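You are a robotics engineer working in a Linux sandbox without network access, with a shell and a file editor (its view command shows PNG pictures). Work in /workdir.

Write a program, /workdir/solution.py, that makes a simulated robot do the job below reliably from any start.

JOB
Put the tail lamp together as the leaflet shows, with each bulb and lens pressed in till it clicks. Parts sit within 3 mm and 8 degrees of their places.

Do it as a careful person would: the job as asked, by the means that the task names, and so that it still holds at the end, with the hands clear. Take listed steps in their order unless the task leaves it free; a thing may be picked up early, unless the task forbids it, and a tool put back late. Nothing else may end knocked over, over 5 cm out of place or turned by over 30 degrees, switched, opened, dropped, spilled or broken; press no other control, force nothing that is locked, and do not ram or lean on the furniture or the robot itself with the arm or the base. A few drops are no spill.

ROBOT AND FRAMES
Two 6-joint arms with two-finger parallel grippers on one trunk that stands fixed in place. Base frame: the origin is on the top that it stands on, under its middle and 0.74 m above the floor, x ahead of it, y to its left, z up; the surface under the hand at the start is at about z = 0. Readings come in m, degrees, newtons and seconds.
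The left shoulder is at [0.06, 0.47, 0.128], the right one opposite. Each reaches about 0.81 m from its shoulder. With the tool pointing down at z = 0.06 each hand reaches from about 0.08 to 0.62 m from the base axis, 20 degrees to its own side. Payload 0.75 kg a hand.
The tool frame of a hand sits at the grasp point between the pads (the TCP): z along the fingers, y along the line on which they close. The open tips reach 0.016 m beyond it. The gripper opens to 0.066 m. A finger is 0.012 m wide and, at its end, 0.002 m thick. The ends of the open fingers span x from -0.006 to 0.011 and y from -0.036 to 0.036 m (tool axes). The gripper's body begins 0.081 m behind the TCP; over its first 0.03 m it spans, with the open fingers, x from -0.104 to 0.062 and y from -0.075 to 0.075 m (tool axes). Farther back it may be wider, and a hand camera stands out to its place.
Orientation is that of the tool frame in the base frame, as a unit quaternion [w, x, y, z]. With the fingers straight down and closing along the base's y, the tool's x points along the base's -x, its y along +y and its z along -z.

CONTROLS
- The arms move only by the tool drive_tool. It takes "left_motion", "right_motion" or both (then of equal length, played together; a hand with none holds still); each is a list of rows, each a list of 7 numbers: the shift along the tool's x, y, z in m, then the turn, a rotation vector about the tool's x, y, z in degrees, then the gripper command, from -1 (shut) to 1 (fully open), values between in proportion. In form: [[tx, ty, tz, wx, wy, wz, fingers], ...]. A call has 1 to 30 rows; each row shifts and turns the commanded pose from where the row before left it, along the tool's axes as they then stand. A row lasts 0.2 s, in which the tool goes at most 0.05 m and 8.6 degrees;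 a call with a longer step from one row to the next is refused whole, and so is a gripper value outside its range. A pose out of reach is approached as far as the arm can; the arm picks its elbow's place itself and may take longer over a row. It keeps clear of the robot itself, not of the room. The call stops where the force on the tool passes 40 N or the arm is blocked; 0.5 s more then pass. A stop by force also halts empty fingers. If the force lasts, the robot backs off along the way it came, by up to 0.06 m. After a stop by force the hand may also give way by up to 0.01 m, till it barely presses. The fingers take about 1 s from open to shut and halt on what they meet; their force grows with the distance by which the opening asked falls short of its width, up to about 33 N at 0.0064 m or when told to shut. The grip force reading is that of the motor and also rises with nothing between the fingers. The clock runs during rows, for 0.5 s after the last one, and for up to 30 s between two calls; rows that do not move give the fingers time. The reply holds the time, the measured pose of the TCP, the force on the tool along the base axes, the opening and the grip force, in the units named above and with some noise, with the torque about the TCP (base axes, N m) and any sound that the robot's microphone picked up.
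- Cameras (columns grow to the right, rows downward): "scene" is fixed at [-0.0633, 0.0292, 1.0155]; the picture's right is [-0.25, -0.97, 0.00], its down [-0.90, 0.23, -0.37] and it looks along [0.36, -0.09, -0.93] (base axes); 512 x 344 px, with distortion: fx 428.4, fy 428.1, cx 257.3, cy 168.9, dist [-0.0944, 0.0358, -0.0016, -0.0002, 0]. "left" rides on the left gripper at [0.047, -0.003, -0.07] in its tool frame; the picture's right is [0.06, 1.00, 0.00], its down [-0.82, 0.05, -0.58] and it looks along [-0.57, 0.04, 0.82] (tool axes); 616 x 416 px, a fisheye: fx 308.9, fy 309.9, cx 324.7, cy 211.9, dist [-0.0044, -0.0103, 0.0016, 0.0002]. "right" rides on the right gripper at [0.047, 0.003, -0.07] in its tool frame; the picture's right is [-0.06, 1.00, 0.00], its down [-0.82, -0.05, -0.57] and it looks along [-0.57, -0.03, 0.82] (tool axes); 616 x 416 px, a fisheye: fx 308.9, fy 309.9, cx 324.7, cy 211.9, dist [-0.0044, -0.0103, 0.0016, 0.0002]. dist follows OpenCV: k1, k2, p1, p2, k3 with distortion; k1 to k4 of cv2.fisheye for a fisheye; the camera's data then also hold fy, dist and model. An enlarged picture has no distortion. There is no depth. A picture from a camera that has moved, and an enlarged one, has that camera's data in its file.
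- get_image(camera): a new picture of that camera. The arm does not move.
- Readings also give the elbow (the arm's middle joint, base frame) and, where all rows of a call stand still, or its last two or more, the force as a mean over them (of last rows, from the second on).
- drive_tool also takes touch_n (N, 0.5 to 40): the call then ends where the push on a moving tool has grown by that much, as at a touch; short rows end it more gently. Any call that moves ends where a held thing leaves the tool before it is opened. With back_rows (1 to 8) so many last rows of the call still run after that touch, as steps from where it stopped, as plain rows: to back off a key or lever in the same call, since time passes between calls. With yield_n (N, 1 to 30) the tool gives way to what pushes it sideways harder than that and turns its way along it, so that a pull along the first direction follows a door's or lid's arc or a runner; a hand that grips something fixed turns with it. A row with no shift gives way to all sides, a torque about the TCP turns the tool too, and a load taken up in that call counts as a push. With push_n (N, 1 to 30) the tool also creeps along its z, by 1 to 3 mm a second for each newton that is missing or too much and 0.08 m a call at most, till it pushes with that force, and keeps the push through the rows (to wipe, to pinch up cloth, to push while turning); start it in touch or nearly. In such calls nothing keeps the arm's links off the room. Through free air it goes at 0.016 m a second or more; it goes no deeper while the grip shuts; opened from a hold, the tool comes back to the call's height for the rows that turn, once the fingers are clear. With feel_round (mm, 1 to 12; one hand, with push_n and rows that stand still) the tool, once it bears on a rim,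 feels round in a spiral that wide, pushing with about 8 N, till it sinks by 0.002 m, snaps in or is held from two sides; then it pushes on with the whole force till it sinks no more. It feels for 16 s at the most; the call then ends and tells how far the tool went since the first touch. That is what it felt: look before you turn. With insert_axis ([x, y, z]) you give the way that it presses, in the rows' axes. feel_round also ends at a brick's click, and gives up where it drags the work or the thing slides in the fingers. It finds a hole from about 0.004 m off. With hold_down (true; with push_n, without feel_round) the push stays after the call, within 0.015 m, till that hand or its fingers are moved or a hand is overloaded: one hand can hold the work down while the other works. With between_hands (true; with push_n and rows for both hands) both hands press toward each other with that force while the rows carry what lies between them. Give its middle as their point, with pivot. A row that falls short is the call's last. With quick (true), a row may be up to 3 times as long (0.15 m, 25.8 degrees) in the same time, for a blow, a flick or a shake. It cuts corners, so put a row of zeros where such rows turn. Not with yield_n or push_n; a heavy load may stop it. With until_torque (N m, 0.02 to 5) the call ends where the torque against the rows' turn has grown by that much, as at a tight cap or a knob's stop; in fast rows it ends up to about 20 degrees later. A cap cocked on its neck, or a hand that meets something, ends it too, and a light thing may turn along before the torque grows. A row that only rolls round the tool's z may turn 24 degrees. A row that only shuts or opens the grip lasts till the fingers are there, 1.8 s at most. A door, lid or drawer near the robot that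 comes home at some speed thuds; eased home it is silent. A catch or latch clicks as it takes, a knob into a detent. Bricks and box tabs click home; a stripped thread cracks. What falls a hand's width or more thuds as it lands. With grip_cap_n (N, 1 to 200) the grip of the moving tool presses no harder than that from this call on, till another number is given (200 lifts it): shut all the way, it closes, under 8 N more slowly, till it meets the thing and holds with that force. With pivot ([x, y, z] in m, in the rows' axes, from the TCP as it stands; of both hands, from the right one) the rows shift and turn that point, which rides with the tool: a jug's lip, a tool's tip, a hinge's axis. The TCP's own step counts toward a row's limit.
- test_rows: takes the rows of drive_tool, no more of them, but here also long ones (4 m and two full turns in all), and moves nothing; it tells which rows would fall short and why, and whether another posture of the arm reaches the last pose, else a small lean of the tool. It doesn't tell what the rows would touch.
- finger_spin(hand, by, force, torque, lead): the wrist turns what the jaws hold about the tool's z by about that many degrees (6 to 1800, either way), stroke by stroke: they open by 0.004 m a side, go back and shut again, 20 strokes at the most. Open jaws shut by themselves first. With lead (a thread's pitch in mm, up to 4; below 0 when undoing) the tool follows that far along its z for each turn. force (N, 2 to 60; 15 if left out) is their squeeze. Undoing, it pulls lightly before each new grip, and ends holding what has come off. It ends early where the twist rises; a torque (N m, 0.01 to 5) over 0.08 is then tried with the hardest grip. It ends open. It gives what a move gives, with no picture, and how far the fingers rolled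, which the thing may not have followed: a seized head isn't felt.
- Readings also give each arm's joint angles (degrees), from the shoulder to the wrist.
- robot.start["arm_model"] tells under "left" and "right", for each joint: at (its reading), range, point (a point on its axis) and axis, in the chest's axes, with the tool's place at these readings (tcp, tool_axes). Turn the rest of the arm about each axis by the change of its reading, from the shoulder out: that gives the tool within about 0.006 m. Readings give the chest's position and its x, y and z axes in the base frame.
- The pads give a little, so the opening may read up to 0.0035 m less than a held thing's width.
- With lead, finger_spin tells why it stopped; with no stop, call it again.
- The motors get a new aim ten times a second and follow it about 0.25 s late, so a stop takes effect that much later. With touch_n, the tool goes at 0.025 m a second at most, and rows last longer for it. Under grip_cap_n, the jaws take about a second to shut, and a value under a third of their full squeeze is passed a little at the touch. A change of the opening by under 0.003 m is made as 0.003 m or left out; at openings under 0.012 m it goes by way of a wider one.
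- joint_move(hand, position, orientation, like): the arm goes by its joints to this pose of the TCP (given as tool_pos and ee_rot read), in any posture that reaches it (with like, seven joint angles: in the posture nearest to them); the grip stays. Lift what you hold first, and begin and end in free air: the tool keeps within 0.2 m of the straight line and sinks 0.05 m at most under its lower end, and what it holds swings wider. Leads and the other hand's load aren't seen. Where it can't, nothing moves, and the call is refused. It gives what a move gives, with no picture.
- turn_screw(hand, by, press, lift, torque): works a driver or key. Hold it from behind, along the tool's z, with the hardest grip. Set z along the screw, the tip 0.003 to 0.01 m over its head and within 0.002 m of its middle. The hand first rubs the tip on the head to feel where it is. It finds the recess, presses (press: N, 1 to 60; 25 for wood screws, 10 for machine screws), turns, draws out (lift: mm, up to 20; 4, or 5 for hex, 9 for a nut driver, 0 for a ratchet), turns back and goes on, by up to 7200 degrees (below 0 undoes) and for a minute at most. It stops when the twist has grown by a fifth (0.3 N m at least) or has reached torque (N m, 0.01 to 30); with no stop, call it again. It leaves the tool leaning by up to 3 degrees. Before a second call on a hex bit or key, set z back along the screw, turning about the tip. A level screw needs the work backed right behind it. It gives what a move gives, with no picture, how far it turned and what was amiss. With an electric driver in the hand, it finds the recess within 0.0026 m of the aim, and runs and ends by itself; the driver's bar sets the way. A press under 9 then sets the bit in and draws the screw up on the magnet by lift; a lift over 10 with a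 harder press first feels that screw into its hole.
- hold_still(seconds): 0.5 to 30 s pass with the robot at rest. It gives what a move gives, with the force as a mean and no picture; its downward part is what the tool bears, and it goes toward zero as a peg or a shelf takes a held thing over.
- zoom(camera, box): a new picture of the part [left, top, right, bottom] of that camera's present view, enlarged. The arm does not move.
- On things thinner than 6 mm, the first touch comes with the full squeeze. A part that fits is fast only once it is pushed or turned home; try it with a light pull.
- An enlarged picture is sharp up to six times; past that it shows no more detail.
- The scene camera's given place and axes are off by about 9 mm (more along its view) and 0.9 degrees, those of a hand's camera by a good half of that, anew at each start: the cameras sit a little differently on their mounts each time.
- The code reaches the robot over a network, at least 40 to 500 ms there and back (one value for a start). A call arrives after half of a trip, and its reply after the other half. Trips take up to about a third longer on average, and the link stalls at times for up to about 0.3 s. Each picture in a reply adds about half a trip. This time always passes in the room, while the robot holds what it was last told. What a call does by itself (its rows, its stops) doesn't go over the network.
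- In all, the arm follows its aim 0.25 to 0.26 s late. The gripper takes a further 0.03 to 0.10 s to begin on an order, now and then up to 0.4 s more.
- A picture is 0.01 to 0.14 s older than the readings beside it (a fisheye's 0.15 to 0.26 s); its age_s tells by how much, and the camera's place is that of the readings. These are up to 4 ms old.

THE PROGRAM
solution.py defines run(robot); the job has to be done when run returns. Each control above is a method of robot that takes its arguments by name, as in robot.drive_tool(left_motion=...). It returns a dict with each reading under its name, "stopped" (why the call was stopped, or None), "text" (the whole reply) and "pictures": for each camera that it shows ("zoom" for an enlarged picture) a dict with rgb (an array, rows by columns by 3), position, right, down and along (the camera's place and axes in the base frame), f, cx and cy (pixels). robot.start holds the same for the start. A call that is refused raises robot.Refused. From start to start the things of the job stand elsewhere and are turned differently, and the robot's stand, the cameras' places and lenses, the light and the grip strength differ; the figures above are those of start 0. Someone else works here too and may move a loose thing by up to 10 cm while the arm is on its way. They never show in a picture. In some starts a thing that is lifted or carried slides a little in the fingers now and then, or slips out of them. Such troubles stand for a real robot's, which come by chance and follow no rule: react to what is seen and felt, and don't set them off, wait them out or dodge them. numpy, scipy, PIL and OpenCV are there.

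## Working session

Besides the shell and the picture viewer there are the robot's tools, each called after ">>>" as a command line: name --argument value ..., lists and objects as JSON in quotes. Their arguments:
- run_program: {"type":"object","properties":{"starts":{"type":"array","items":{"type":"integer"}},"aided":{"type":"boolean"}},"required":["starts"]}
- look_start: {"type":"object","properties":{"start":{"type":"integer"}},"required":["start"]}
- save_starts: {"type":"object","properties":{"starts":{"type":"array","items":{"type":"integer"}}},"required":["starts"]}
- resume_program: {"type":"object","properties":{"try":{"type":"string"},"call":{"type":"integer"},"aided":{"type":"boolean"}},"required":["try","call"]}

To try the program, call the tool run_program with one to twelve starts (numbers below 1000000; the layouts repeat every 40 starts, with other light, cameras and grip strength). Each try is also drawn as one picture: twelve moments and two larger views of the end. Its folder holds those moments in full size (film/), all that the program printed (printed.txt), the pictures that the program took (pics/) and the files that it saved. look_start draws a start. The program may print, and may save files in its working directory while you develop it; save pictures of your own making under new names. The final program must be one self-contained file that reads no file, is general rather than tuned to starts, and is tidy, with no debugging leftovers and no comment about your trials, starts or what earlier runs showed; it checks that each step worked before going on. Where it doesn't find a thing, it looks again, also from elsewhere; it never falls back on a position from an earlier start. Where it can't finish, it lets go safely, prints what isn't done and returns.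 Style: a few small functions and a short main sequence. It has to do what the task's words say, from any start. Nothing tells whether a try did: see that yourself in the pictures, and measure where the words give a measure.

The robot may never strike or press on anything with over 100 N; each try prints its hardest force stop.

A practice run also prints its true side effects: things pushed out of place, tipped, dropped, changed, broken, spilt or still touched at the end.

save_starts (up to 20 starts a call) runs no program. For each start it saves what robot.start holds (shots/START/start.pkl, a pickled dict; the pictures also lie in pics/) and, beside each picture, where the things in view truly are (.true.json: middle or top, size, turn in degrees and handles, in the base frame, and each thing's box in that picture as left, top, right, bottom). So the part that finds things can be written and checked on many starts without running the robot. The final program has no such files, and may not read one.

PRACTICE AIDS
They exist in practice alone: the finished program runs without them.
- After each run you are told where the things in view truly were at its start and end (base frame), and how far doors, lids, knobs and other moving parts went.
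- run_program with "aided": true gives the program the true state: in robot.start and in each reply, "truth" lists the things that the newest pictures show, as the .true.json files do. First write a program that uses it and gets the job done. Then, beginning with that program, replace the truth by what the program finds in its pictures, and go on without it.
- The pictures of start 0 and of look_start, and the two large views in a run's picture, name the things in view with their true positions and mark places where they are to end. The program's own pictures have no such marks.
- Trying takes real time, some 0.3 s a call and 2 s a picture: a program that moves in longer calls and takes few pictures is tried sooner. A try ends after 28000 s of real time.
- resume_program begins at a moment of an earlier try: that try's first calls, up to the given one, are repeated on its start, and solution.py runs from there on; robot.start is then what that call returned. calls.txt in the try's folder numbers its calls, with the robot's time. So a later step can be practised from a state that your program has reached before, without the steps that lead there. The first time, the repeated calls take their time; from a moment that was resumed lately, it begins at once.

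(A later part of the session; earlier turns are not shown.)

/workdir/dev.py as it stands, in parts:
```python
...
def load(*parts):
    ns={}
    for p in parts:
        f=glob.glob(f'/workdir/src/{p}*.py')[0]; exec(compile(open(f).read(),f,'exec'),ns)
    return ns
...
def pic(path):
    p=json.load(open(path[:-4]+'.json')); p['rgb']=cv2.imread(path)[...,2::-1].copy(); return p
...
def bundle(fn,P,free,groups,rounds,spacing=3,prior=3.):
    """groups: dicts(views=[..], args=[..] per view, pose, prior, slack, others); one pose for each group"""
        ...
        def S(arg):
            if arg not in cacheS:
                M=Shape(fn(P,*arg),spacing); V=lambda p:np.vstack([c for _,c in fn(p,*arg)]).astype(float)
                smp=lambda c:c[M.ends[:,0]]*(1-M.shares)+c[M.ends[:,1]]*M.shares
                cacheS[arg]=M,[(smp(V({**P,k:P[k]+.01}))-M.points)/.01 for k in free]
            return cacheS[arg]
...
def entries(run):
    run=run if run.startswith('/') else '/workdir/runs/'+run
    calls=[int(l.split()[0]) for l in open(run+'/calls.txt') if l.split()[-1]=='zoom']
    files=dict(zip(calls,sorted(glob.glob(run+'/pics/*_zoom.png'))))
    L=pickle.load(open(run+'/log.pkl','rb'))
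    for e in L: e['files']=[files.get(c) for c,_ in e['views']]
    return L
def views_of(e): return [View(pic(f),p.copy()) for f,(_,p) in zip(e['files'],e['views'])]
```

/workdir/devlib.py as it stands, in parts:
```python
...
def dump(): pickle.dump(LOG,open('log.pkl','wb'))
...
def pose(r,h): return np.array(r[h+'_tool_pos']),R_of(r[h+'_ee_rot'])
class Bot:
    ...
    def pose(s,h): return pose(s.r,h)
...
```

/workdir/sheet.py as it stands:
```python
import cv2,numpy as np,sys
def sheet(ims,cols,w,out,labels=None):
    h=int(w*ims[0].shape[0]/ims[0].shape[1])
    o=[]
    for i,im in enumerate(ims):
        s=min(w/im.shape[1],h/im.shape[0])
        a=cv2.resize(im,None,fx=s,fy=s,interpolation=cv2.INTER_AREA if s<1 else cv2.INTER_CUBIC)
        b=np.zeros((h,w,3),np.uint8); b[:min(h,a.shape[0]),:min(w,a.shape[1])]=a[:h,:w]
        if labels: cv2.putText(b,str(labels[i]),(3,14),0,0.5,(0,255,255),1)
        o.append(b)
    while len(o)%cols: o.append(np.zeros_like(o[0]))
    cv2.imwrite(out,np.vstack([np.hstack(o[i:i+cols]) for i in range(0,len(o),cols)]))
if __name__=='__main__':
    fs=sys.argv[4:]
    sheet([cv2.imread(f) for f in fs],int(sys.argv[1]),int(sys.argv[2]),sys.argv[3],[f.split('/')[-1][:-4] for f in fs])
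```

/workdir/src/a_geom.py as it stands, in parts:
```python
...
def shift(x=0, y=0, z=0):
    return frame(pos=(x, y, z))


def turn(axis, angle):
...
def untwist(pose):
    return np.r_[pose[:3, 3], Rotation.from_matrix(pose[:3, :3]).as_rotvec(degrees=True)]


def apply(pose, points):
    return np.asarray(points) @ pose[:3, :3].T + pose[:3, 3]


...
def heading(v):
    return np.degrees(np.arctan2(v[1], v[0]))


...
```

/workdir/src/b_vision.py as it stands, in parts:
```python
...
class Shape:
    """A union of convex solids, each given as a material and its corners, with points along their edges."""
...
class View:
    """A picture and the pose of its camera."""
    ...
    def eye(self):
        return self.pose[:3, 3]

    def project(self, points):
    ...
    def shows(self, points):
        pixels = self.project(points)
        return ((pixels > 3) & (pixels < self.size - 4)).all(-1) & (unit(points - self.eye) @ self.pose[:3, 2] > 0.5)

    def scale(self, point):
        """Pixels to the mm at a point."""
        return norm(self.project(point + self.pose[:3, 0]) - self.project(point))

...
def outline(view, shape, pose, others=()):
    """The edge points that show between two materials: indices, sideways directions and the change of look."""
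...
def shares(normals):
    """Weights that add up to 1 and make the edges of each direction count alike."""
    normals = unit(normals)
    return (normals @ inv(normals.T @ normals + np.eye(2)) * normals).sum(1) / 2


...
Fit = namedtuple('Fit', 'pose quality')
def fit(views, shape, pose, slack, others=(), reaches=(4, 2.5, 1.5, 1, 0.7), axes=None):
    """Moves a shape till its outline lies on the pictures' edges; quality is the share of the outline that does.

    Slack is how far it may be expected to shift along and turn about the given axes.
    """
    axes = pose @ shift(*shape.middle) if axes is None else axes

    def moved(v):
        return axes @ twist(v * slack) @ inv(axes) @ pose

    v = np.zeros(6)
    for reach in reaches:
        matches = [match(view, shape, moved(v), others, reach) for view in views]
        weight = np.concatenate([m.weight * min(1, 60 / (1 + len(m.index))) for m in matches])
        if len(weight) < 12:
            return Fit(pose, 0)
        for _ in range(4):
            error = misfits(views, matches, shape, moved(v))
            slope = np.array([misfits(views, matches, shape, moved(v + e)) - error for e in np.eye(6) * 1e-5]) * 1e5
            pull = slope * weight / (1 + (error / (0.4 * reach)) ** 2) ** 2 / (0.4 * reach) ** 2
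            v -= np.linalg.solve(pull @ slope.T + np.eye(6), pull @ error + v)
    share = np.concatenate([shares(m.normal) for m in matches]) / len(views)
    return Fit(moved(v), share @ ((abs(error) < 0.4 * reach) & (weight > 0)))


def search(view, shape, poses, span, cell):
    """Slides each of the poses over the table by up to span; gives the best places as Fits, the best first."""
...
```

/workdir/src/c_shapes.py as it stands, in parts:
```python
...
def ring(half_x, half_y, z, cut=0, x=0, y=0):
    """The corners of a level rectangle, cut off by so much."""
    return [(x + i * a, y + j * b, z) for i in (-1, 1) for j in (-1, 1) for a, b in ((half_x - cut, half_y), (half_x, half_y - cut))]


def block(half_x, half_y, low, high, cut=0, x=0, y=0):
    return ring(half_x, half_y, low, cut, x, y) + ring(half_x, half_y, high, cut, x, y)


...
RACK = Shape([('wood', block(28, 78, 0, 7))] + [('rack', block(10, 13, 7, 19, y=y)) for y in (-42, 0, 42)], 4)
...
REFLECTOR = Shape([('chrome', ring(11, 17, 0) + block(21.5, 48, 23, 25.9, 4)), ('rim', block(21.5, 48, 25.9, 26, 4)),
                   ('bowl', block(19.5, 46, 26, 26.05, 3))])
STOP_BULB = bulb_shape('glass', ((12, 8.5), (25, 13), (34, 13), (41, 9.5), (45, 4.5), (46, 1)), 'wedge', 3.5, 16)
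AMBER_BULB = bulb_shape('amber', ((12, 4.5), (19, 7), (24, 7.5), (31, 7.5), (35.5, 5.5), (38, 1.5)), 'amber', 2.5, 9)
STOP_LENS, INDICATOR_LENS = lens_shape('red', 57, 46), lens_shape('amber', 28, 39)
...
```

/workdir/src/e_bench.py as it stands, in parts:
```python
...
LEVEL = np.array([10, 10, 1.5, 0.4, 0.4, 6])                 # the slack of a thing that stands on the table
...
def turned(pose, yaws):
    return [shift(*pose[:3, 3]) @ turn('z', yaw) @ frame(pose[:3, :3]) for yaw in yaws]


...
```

```bash
cd /workdir; python3 - <<'EOF'
s=open('src/b_vision.py').read()
s=s.replace('''    share = np.concatenate([shares(m.normal) for m in matches]) / len(views)
    return Fit(moved(v), share @ ((abs(error) < 0.4 * reach) & (weight > 0)))''','''    share = np.concatenate([shares(m.normal) * m.weight for m in matches]) / len(views)
    return Fit(moved(v), float(share @ (abs(error) < 0.4 * reach)))''')
open('src/b_vision.py','w').write(s)
EOF
cat > t13.py <<'EOF'
import os; os.environ['PARTS']='a b c d e'
from dev import *
SH={'lamp reflector':REFLECTOR,'stop bulb':STOP_BULB,'amber bulb':AMBER_BULB,'stop lens':STOP_LENS,'indicator lens':INDICATOR_LENS}
out=[]
for s in (0,1,3,7):
    for e in entries(f'012_start{s}'):
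        if e['tag'][0]!='part' or (s==7 and e['hand']=='left'): continue
        n=e['tag'][1]; S=SH[n]
        for k,v in enumerate(views_of(e)):
            now=[t for t in e['now'][k] if t['name']==n]; t=min(now,key=lambda t:norm(np.array(t['centre'])-e['truth']['centre'])) if now else e['truth']
            p=np.array(t['centre'])*1000
            base=(turn('x',90) if 'bulb' in n else np.eye(4))@shift(*-S.middle)
            if 'bulb' not in n: p[2]=S.middle[2]
            g=search(v,S,turned(shift(*p)@base,[0]) and [shift(*p)@turn('z',a)@base for a in range(0,360 if 'bulb' in n else 180,6)],15,1)[:2]
            f=fit([v],S,g[0].pose,np.array([3,3,3,2,2,2]),reaches=(2.5,1.5,1))
            c=apply(f.pose,S.middle); a=heading((f.pose@inv(base))[:,0])
            print(s,n,k,[round(float(x.quality),2) for x in g],round(f.quality,2),c-p,round((a-t['yaw'])%360,1))
            if g[0].quality>.3 and norm(c-p)<12: out.append(dict(s=s,name=n,file=e['files'][k],cam=v.pose,pose=f.pose,truth=t))
pickle.dump(out,open('parts.pkl','wb'))
EOF
python3 t13.py
```

```text
0 lamp reflector 0 [0.87, 0.38] 0.91 [3.63 0.73 0.48] 270.1
0 lamp reflector 1 [0.9, 0.37] 0.6 [5.11 1.23 0.07] 269.3
0 stop bulb 0 [0.89, 0.7] 0.86 [2.14 0.37 0.99] 260.0
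0 stop bulb 1 [0.83, 0.68] 0.79 [2.05 2.03 1.42] 259.6
0 amber bulb 0 [0.91, 0.73] 0.97 [ 4.44 -1.11 -0.3 ] 270.3
0 amber bulb 1 [0.97, 0.75] 0.86 [5.08 0.1  0.44] 269.1
0 amber bulb 0 [0.94, 0.64] 0.97 [ 2.31 -1.92 -0.26] 269.5
0 amber bulb 1 [0.97, 0.67] 0.82 [ 3.1  -0.01 -0.49] 271.0
0 stop lens 0 [0.98, 0.65] 0.66 [ 2.78 -2.4   0.46] 89.7
0 stop lens 1 [0.9, 0.56] 0.88 [ 2.24 -2.86 -0.2 ] 89.6
0 indicator lens 0 [0.95, 0.28] 0.7 [ 1.95 -0.63  1.52] 269.3
0 indicator lens 1 [0.96, 0.66] 0.72 [ 1.31  0.16 -3.31] 358.9
0 indicator lens 0 [0.95, 0.65] 0.7 [ 1.13 -0.62  1.51] 270.1
0 indicator lens 1 [0.93, 0.63] 0.8 [ 1.03 -1.77 -0.46] 270.1
1 lamp reflector 0 [0.87, 0.4] 0.49 [ 5.05 -4.55 -1.05] 271.5
1 lamp reflector 1 [0.83, 0.54] 0.68 [ 6.11 -4.57  0.7 ] 269.4
1 stop bulb 0 [0.91, 0.71] 0.89 [ 5.81 -3.23  1.17] 258.3
1 stop bulb 1 [0.77, 0.67] 0.75 [ 5.   -2.9   0.79] 259.0
1 amber bulb 0 [0.9, 0.72] 0.95 [ 4.32 -2.86  0.33] 267.9
1 amber bulb 1 [0.92, 0.26] 0.9 [ 4.03 -3.84  1.37] 269.9
1 amber bulb 0 [0.91, 0.76] 0.95 [ 5.96 -3.55 -0.81] 269.0
1 amber bulb 1 [0.97, 0.66] 0.83 [ 4.99 -3.39 -1.06] 268.6
1 stop lens 0 [0.97, 0.74] 0.68 [ 1.37 -0.01  0.89] 269.6
1 stop lens 1 [0.83, 0.54] 0.75 [ 2.33 -1.95 -1.09] 269.6
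1 indicator lens 0 [0.96, 0.58] 0.74 [ 2.33 -5.31  0.31] 89.6
1 indicator lens 1 [0.93, 0.56] 0.75 [ 0.74 -4.44  0.26] 89.5
1 indicator lens 0 [0.94, 0.6] 0.69 [5.19 1.21 0.34] 90.3
1 indicator lens 1 [0.92] 0.78 [ 5.61  0.92 -0.5 ] 89.9
3 lamp reflector 0 [0.94, 0.44] 0.9 [2.44 2.97 0.07] 269.5
3 lamp reflector 1 [0.94, 0.44] 0.84 [ 2.01  3.63 -0.5 ] 269.5
3 stop bulb 0 [0.92, 0.66] 0.91 [2.93 2.65 0.66] 260.2
3 stop bulb 1 [0.86, 0.71] 0.81 [2.19 3.4  0.99] 256.6
3 amber bulb 0 [0.93, 0.76] 0.97 [ 1.83  3.32 -1.36] 269.1
3 amber bulb 1 [0.97, 0.7] 0.89 [ 2.16  2.64 -0.29] 269.6
3 amber bulb 0 [0.92, 0.68] 0.98 [ 2.2   2.3  -1.36] 269.2
3 amber bulb 1 [0.96, 0.72] 0.94 [2.28 1.97 0.59] 269.7
3 stop lens 0 [0.9, 0.65] 0.66 [ 1.57  1.29 -0.38] 89.8
3 stop lens 1 [0.74, 0.52] 0.75 [ 3.1   1.87 -0.71] 89.5
3 indicator lens 0 [0.96, 0.26] 0.68 [0.88 2.36 2.9 ] 90.1
3 indicator lens 1 [0.98, 0.47] 0.74 [1.74 1.32 1.68] 89.8
3 indicator lens 0 [0.95, 0.61] 0.69 [0.94 2.18 1.61] 269.3
3 indicator lens 1 [0.94, 0.56] 0.74 [2.05 1.35 1.03] 269.8
7 stop bulb 0 [0.82, 0.64] 0.85 [-13.65   2.21   0.41] 359.6
7 stop bulb 1 [0.76, 0.59] 0.64 [-14.93   3.67   0.51] 8.0
7 amber bulb 0 [0.54, 0.14] 0.52 [-15.37  -2.53  -0.12] 244.7
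7 amber bulb 1 [0.56, 0.33] 0.4 [-15.35   6.06  -0.49] 272.8
7 stop lens 0 [0.97, 0.59] 0.7 [-5.36  7.83  1.38] 89.9
7 stop lens 1 [0.77, 0.43] 0.73 [-7.19  8.49  1.82] 89.6
7 indicator lens 0 [0.95, 0.61] 0.7 [4.4  8.11 1.69] 89.5
7 indicator lens 1 [0.89, 0.14] 0.67 [ 2.55 10.53  2.18] 2.1
7 indicator lens 0 [0.96, 0.32] 0.71 [-10.14  -2.15   0.13] 89.3
7 indicator lens 1 [0.87, 0.4] 0.67 [-12.59  -3.4   -0.2 ] 86.8
```

```bash
cd /workdir; python3 - <<'EOF'
import json,glob
for s in range(40):
    seen={}
    for f in sorted(glob.glob(f'shots/{s}/pics/*.true.json')):
        d=json.load(open(f)); d=d if isinstance(d,list) else d.get('things',d)
        for t in d:
            if 'bulb' in t['name']: seen[tuple(t['centre'])]=t
    print(s,' | '.join(f"{t['name'][:2]} z{t['centre'][2]*1000:.0f} t{t['tilt']} {[round(x*1000) for x in t['foot_top_z']]}" for t in sorted(seen.values(),key=lambda t:t['name'],reverse=True)))
EOF
```

```text
0 st z13 t90 [0, 26] | am z18 t90 [10, 25] | am z8 t90 [0, 15]
1 st z13 t90 [0, 26] | am z8 t90 [0, 15] | am z8 t90 [0, 15]
2 st z13 t90 [0, 26] | am z8 t90 [0, 15] | am z8 t90 [0, 15]
3 st z13 t90 [0, 26] | am z8 t90 [0, 15] | am z8 t90 [0, 15]
4 st z13 t90 [0, 26] | am z8 t90 [0, 15] | am z8 t90 [0, 15]
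5 st z14 t99 [-5, 33] | am z8 t90 [0, 15] | am z8 t90 [0, 15]
6 st z13 t90 [0, 26] | am z8 t90 [0, 15] | am z8 t90 [0, 15]
7 st z13 t90 [-5, 31] | am z8 t90 [0, 15] | am z8 t90 [0, 15]
8 st z13 t90 [0, 26] | am z8 t90 [0, 15] | am z8 t90 [0, 15]
9 st z13 t90 [0, 26] | am z15 t90 [6, 25] | am z18 t90 [10, 25]
10 st z13 t90 [0, 26] | am z8 t90 [0, 15] | am z8 t90 [0, 15]
11 st z13 t90 [0, 26] | am z8 t90 [0, 15] | am z8 t90 [0, 15]
12 st z13 t90 [0, 26] | am z8 t90 [0, 15]
13 st z13 t90 [0, 26] | am z8 t90 [0, 15] | am z10 t103 [-4, 24]
14 st z13 t90 [0, 26] | am z8 t90 [0, 15] | am z8 t90 [0, 15]
15 st z13 t90 [0, 26] | am z8 t90 [0, 15] | am z8 t90 [0, 15]
16 st z13 t90 [0, 26] | am z8 t90 [0, 15] | am z8 t90 [0, 15]
17 st z14 t100 [-7, 36] | am z8 t90 [0, 15] | am z11 t110 [-5, 28]
18 st z13 t90 [0, 26] | am z8 t90 [0, 15] | am z8 t90 [0, 15]
19 st z13 t90 [0, 26] | am z8 t90 [0, 15] | am z8 t90 [0, 15]
20 st z13 t90 [0, 26] | am z18 t90 [10, 25] | am z8 t90 [0, 15]
21 st z13 t90 [0, 26] | am z7 t90 [-2, 17] | am z15 t90 [5, 26]
22 st z13 t90 [0, 26] | am z8 t90 [0, 15] | am z8 t90 [0, 15]
23 st z13 t90 [-6, 31] | am z8 t90 [0, 15] | am z7 t90 [-2, 17]
24 st z13 t90 [0, 26] | am z8 t90 [0, 15] | am z8 t90 [0, 15]
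25 st z13 t90 [0, 26] | am z8 t90 [0, 15] | am z8 t90 [0, 15]
26 st z13 t90 [0, 26] | am z8 t90 [0, 15] | am z8 t90 [0, 15]
27 st z13 t90 [0, 26] | am z8 t90 [-3, 18] | am z8 t90 [0, 15]
28 st z13 t90 [0, 26] | am z8 t90 [0, 15] | am z8 t90 [0, 15]
29 st z13 t90 [0, 26] | am z8 t90 [0, 15] | am z8 t90 [0, 15]
30 st z13 t90 [0, 26] | am z8 t90 [0, 15] | am z8 t90 [0, 15]
31 st z13 t90 [0, 26] | am z8 t90 [0, 15] | am z8 t90 [0, 15]
32 st z13 t90 [0, 26] | am z8 t90 [0, 15] | am z8 t90 [0, 15]
33 st z13 t90 [0, 26] | am z7 t90 [-2, 17] | am z8 t90 [0, 15]
34 st z13 t90 [0, 26] | am z13 t122 [-5, 32] | am z18 t90 [10, 25]
35 st z13 t90 [0, 26] | am z7 t90 [-2, 17] | am z16 t90 [8, 23]
36 st z13 t90 [0, 26] | am z8 t90 [0, 15] | am z8 t90 [0, 15]
37 st z13 t90 [0, 26] | am z7 t90 [-2, 17] | am z8 t90 [0, 15]
38 st z13 t90 [0, 26] | am z8 t90 [0, 15] | am z8 t90 [0, 15]
39 st z13 t90 [0, 26] | am z15 t91 [6, 25] | am z8 t90 [0, 15]
```

```bash
cd /workdir; cat >> dev.py <<'EOF'
def closeup(v,S,pose,size=400,margin=8,others=()):
    p=apply(pose,S.middle); c=v.project(p); r=v.scale(p)*(S.radius+margin); k=size/2/r
    M=np.array([[k,0,size/2-c[0]*k],[0,k,size/2-c[1]*k]])
    im=cv2.warpAffine((255*(v.rgb[...,::-1]/255)**.8).astype(np.uint8),M,(size,size),flags=cv2.INTER_CUBIC)
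    i,s,ch=outline(v,S,pose,others)
    for q,kk in zip(v.project(apply(pose,S.points[i])),ch): cv2.circle(im,tuple(((M@np.r_[q,1])*8).round().astype(int)),8,(0,255,0) if kk.any() else (255,0,255),-1,cv2.LINE_AA,3)
    return im
EOF
cat > t14.py <<'EOF'
import os; os.environ['PARTS']='a b c d e'
from dev import *
D=pickle.load(open('parts.pkl','rb'))
ims=[closeup(View(pic(d['file']),d['cam']),STOP_BULB,d['pose']) for d in D if d['name']=='stop bulb'][:4]+[closeup(View(pic(d['file']),d['cam']),AMBER_BULB,d['pose']) for d in D if d['name']=='amber bulb'][:4]
sheet(ims,4,400,'v/a.png')
EOF
python3 t14.py
```

```text
(no output)
```

View /workdir/v/a.png

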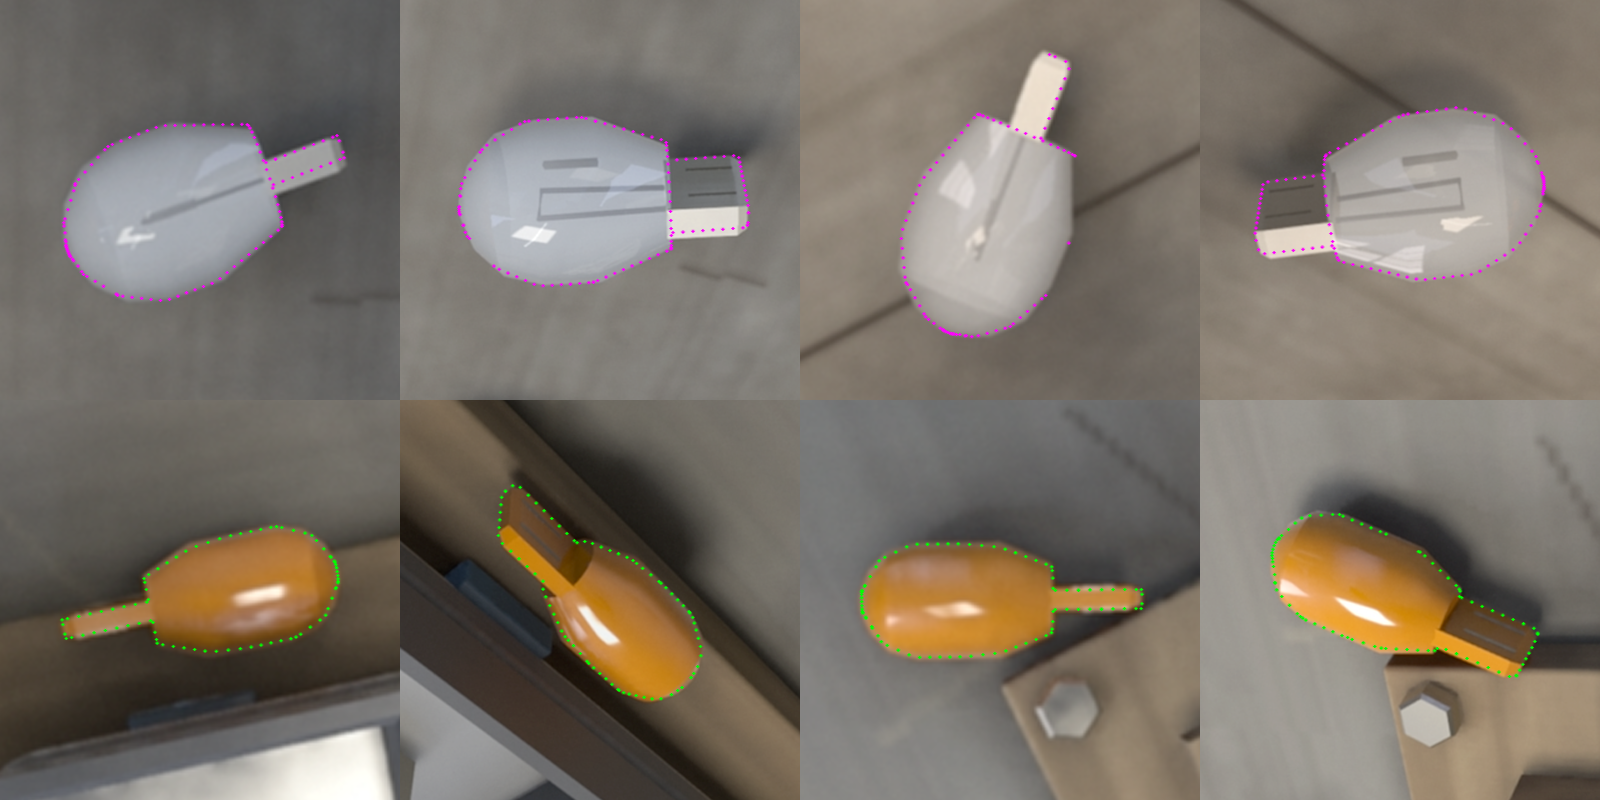

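```bash
cd /workdir; cat > t15.py <<'EOF'
import os; os.environ['PARTS']='a b c d e'
from dev import *
D=pickle.load(open('parts.pkl','rb'))
def groups(name,sl=(1.5,1.5,.7,1.5,1.5,2)):
    G=[]
    for d in D:
        if d['name']==name and d['s']!=7:
            S=SH[name]; c=apply(d['pose'],S.middle); c0=c.copy()
            pose=d['pose']
            if 'indicator' in name and abs((heading(pose[:,0])-d['truth']['yaw'])%180-90)>45: pose=pose@turn('z',90)
            # slide along the sight to the true height
            z=(S.middle[2] if 'bulb' not in name else {'stop bulb':13,'amber bulb':7.5}[name]+(10 if d['truth']['centre'][2]>.016 else 0))
            w=c-d['cam'][:3,3]; pose=shift(*w*(z-c[2])/w[2])@pose
            G.append(dict(views=[View(pic(d['file']),d['cam'])],prior=pose,axes=shift(*apply(pose,S.middle)),slack=sl))
    return G
SH={'lamp reflector':REFLECTOR,'stop bulb':STOP_BULB,'amber bulb':AMBER_BULB,'stop lens':STOP_LENS,'indicator lens':INDICATOR_LENS}
around=np.radians(np.arange(0,360,20))
def bulb(P,g,b):
    prof=[(P['z0'],P['r0']),(P['z1'],P['R']),(P['z2'],P['R2']),(P['z3'],P['r3']),(P['L'],P['r4'])]
    return [(g,[(r*np.cos(a),r*np.sin(a),z) for z,r in prof for a in around]),(b,block(P['t'],P['w'],P['c'],P['z0']+.5)+ring(P['t']-P['ct'],P['w']-P['cw'],0))]
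ims=[]
for name,P,a in (('stop bulb',dict(z0=12,r0=8.5,z1=25,R=13,R2=12.9,z2=34,z3=41,r3=9.5,L=46,r4=3,t=2.5,w=8,c=1.2,ct=.7,cw=.7),('glass','wedge')),('amber bulb',dict(z0=12,r0=4.5,z1=20,R=7.5,R2=7.4,z2=31,z3=35.5,r3=5.5,L=38,r4=1.5,t=1.3,w=4.5,c=1.2,ct=.5,cw=.5),('amber','amber'))):
    G=groups(name); fn=lambda P:bulb(P,*a)
    bundle(fn,P,[k for k in P if k not in()],G,[1.5,1,1,.7,.7,.5,.5,.4,.4],.8,1.5)
    S=Shape(fn(P),1); ims+=[closeup(g['views'][0],S,g['pose'],margin=2) for g in G[:4]]
sheet(ims,4,400,'v/a.png')
def lens(P,c):
    hx,hy,h=P['hx'],P['hy'],P['h']
    return [(c,block(hx-P['in'],hy-P['in'],0,P['z0']+1)),(c,block(hx-P['fl'],hy-P['fl'],P['z0'],P['z0']+.1,P['cut0'])+ring(hx,hy,h-P['dz'],P['cut'])+ring(hx-P['dr'],hy-P['dr'],h,P['cut2']))]
ims=[]
for name,P,a in (('stop lens',{'hx':29,'hy':57,'h':45.5,'in':3.3,'z0':8,'fl':0,'cut0':3,'cut':3,'cut2':2.5,'dz':2,'dr':1.8},'red'),('indicator lens',{'hx':29,'hy':28,'h':38.5,'in':3.3,'z0':8,'fl':0,'cut0':3,'cut':3,'cut2':2.5,'dz':2,'dr':1.8},'amber')):
    G=groups(name,(2,2,.5,.4,.4,2)); fn=lambda P:lens(P,a)
    bundle(fn,P,[k for k in P if k not in('in',)],G,[2,1.5,1,1,.7,.7,.5,.5],1.5,1.)
    S=Shape(fn(P),1.5); ims+=[closeup(g['views'][0],S,g['pose'],500,margin=2) for g in G[1:6:2]]
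def refl(P):
    return [('chrome',ring(P['bx'],P['by'],0)+block(P['hx'],P['hy'],P['z1'],25.9,P['cut'])),('rim',block(P['hx'],P['hy'],25.9,26,P['cut'])),('bowl',block(P['hx']-P['w'],P['hy']-P['w'],26,26.02,P['cut2']))]
P=dict(bx=11,by=17,hx=21.5,hy=48,z1=21,cut=4,cut2=3,w=2); G=groups('lamp reflector',(2,2,.5,.4,.4,2)); bundle(refl,P,['hx','hy','z1','cut','cut2','w'],G,[1.5,1,1,.7,.7,.5,.5],1.5,1.)
S=Shape(refl(P),1.5); ims+=[closeup(g['views'][0],S,g['pose'],500,margin=2) for g in (G[0],G[3],G[5])]
sheet(ims,3,500,'v/b.png')
EOF
python3 t15.py
```

```text
0.4 q 0.843 res 0.063 z0=12.09(0.07) r0=8.16(0.05) z1=24.07(0.13) R=13.15(0.05) R2=12.99(0.05) z2=33.95(0.15) z3=41.01(0.12) r3=10.36(0.09) L=45.75(0.11) r4=3.54(0.15) t=2.58(0.04) w=7.86(0.17) c=1.64(0.21) ct=0.55(0.10) cw=0.71(0.29)
0.4 q 0.879 res 0.06 z0=11.96(0.07) r0=4.74(0.04) z1=19.57(0.11) R=7.62(0.03) R2=7.44(0.03) z2=31.15(0.11) z3=34.92(0.09) r3=6.05(0.06) L=37.63(0.09) r4=2.31(0.11) t=1.35(0.03) w=4.73(0.09) c=1.58(0.14) ct=0.47(0.05) cw=0.78(0.19)
0.5 q 0.775 res 0.112 hx=27.77(0.11) hy=55.67(0.23) h=45.58(0.58) z0=7.70(0.72) fl=-1.23(0.17) cut0=4.80(0.57) cut=3.52(0.10) cut2=2.86(0.28) dz=1.25(0.43) dr=0.79(0.25)
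0.5 q 0.923 res 0.073 hx=27.65(0.07) hy=26.65(0.07) h=39.41(0.47) z0=6.24(0.45) fl=-1.28(0.08) cut0=5.80(0.11) cut=3.38(0.06) cut2=2.92(0.25) dz=1.76(0.37) dr=1.05(0.30)
0.5 q 0.842 res 0.084 hx=21.65(0.03) hy=48.12(0.07) z1=19.18(0.30) cut=5.03(0.08) cut2=3.83(0.12) w=2.16(0.03)
```

View /workdir/v/b.png

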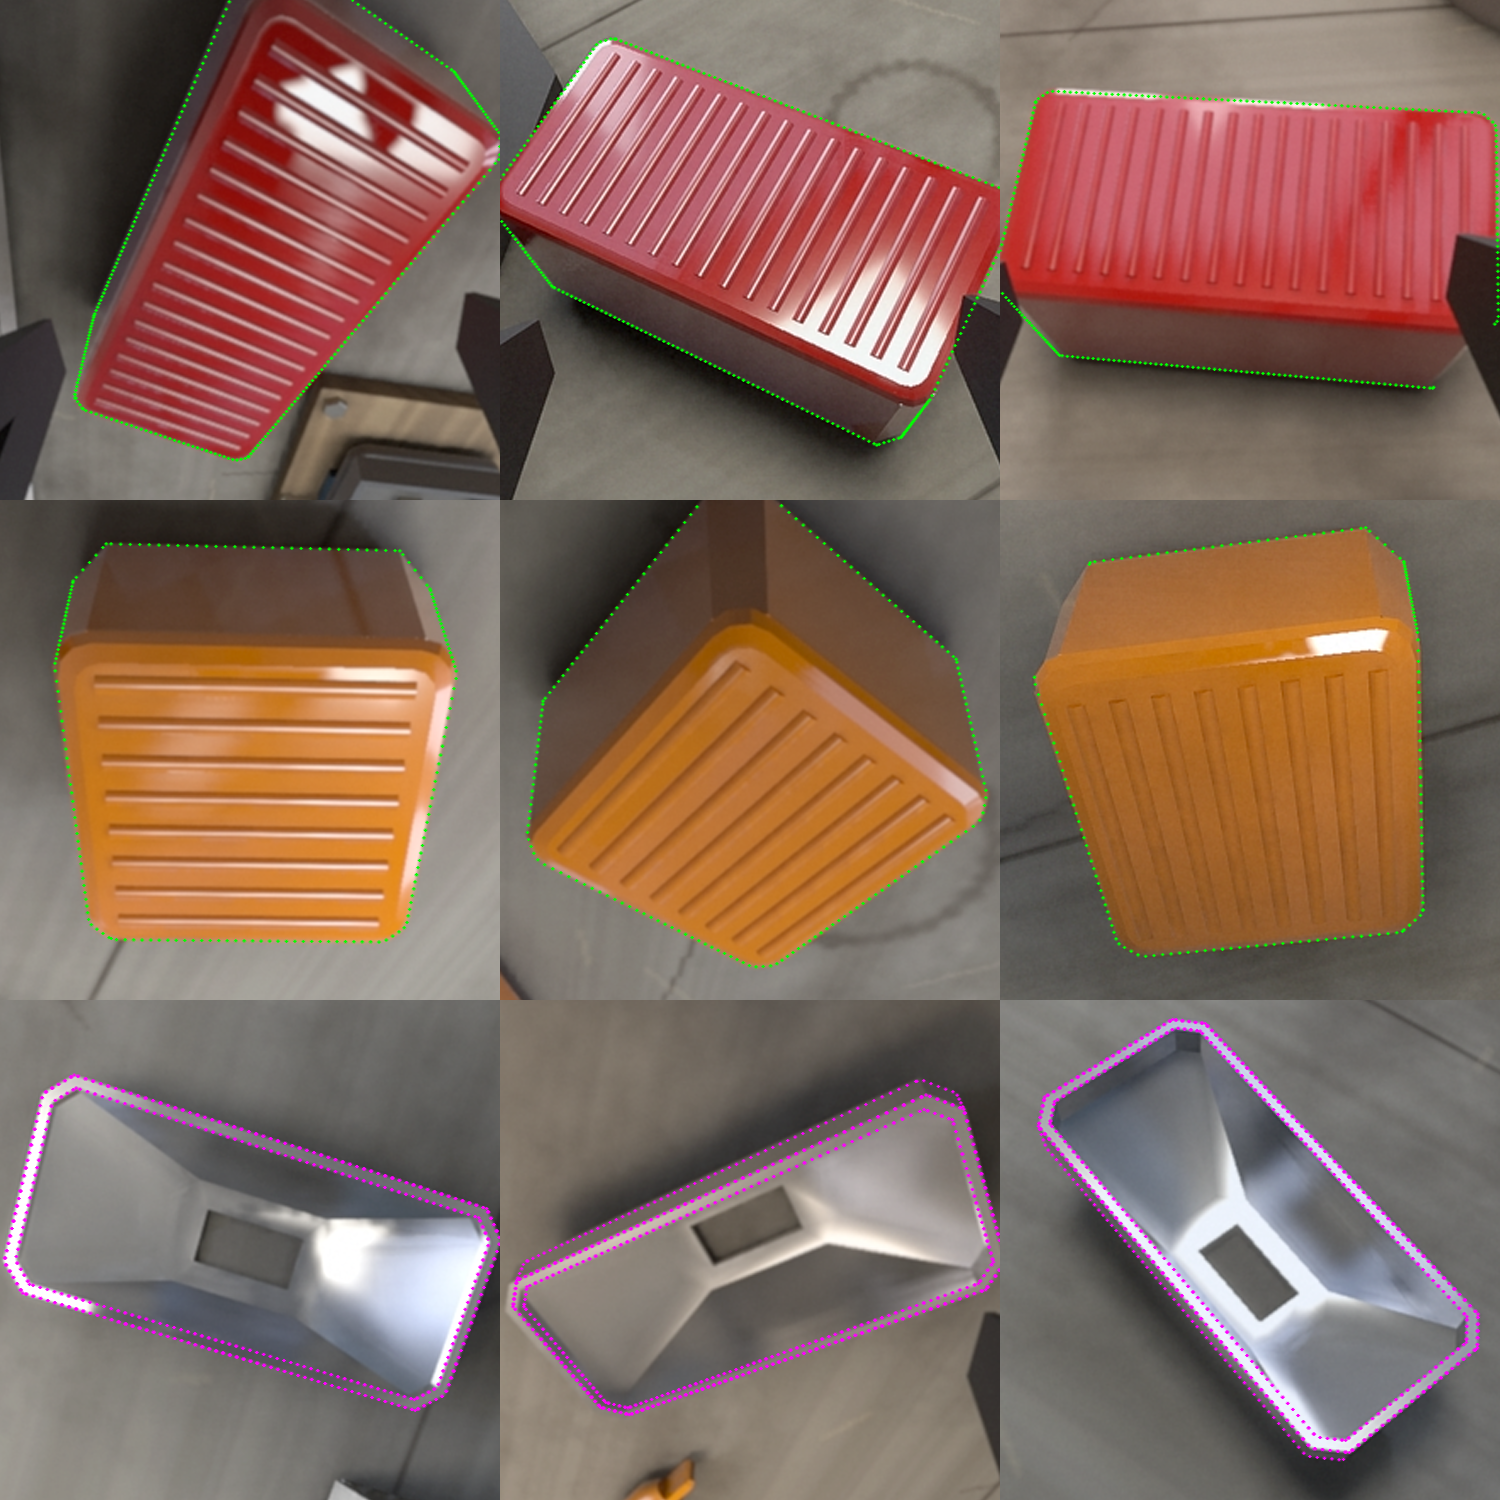

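```bash
cd /workdir; cat > t16.py <<'EOF'
import os; os.environ['PARTS']='a b c d e'
from dev import *
# find the rack in the scene tiles, then show it in hand views
ims=[]
for s in (0,1,3,7):
    L=entries(f'012_start{s}'); best=[]
    for e in L:
        if e['tag'][0]=='tile':
            v=views_of(e)[0]; g=search(v,RACK,turned(shift(*e['tag'][1:3]),range(0,180,5)),200,3)[:2]; best+=[(x.quality,x.pose,v) for x in g]
    best.sort(key=lambda b:-b[0]); print(s,[(round(float(q),2),untwist(p)[[0,1,5]]) for q,p,v in best[:4]])
    q,p,v=best[0]; f=fit([v],RACK,p,LEVEL); ims.append(closeup(v,RACK,f.pose,450))
    c=[(v.scale(p[:3,3]),k,v) for e in L if e['tag'][0] in('part','housing') for k,v in enumerate(views_of(e)) if v.shows(apply(p,RACK.corners)).mean()>.7]
    for sc,k,v in sorted(c,key=lambda c:-c[0])[:2]:
        g=search(v,RACK,turned(f.pose,(-4,0,4)),30,1.5)[0]; ims.append(closeup(v,RACK,fit([v],RACK,g.pose,LEVEL).pose,450))
sheet(ims,4,450,'v/a.png')
EOF
python3 t16.py
```

```text
0 [(0.66, array([220., 274.,   0.])), (0.6, array([220., 271.,   0.])), (0.44, array([ 457., -153.,   80.])), (0.42, array([ 256., -177.,   30.]))]
1 [(0.74, array([226., 277.,   0.])), (0.64, array([226., 277.,   0.])), (0.44, array([349., -81.,  95.])), (0.42, array([ 199., -388.,  120.]))]
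3 [(0.76, array([190., 220.,   0.])), (0.46, array([187., 175., 175.])), (0.44, array([187., 189.,   0.])), (0.42, array([190., 171., 175.]))]
7 [(0.67, array([181., 235.,   0.])), (0.46, array([ 289., -268.,  150.])), (0.45, array([187., 201.,   0.])), (0.43, array([181., 193.,   0.]))]
```

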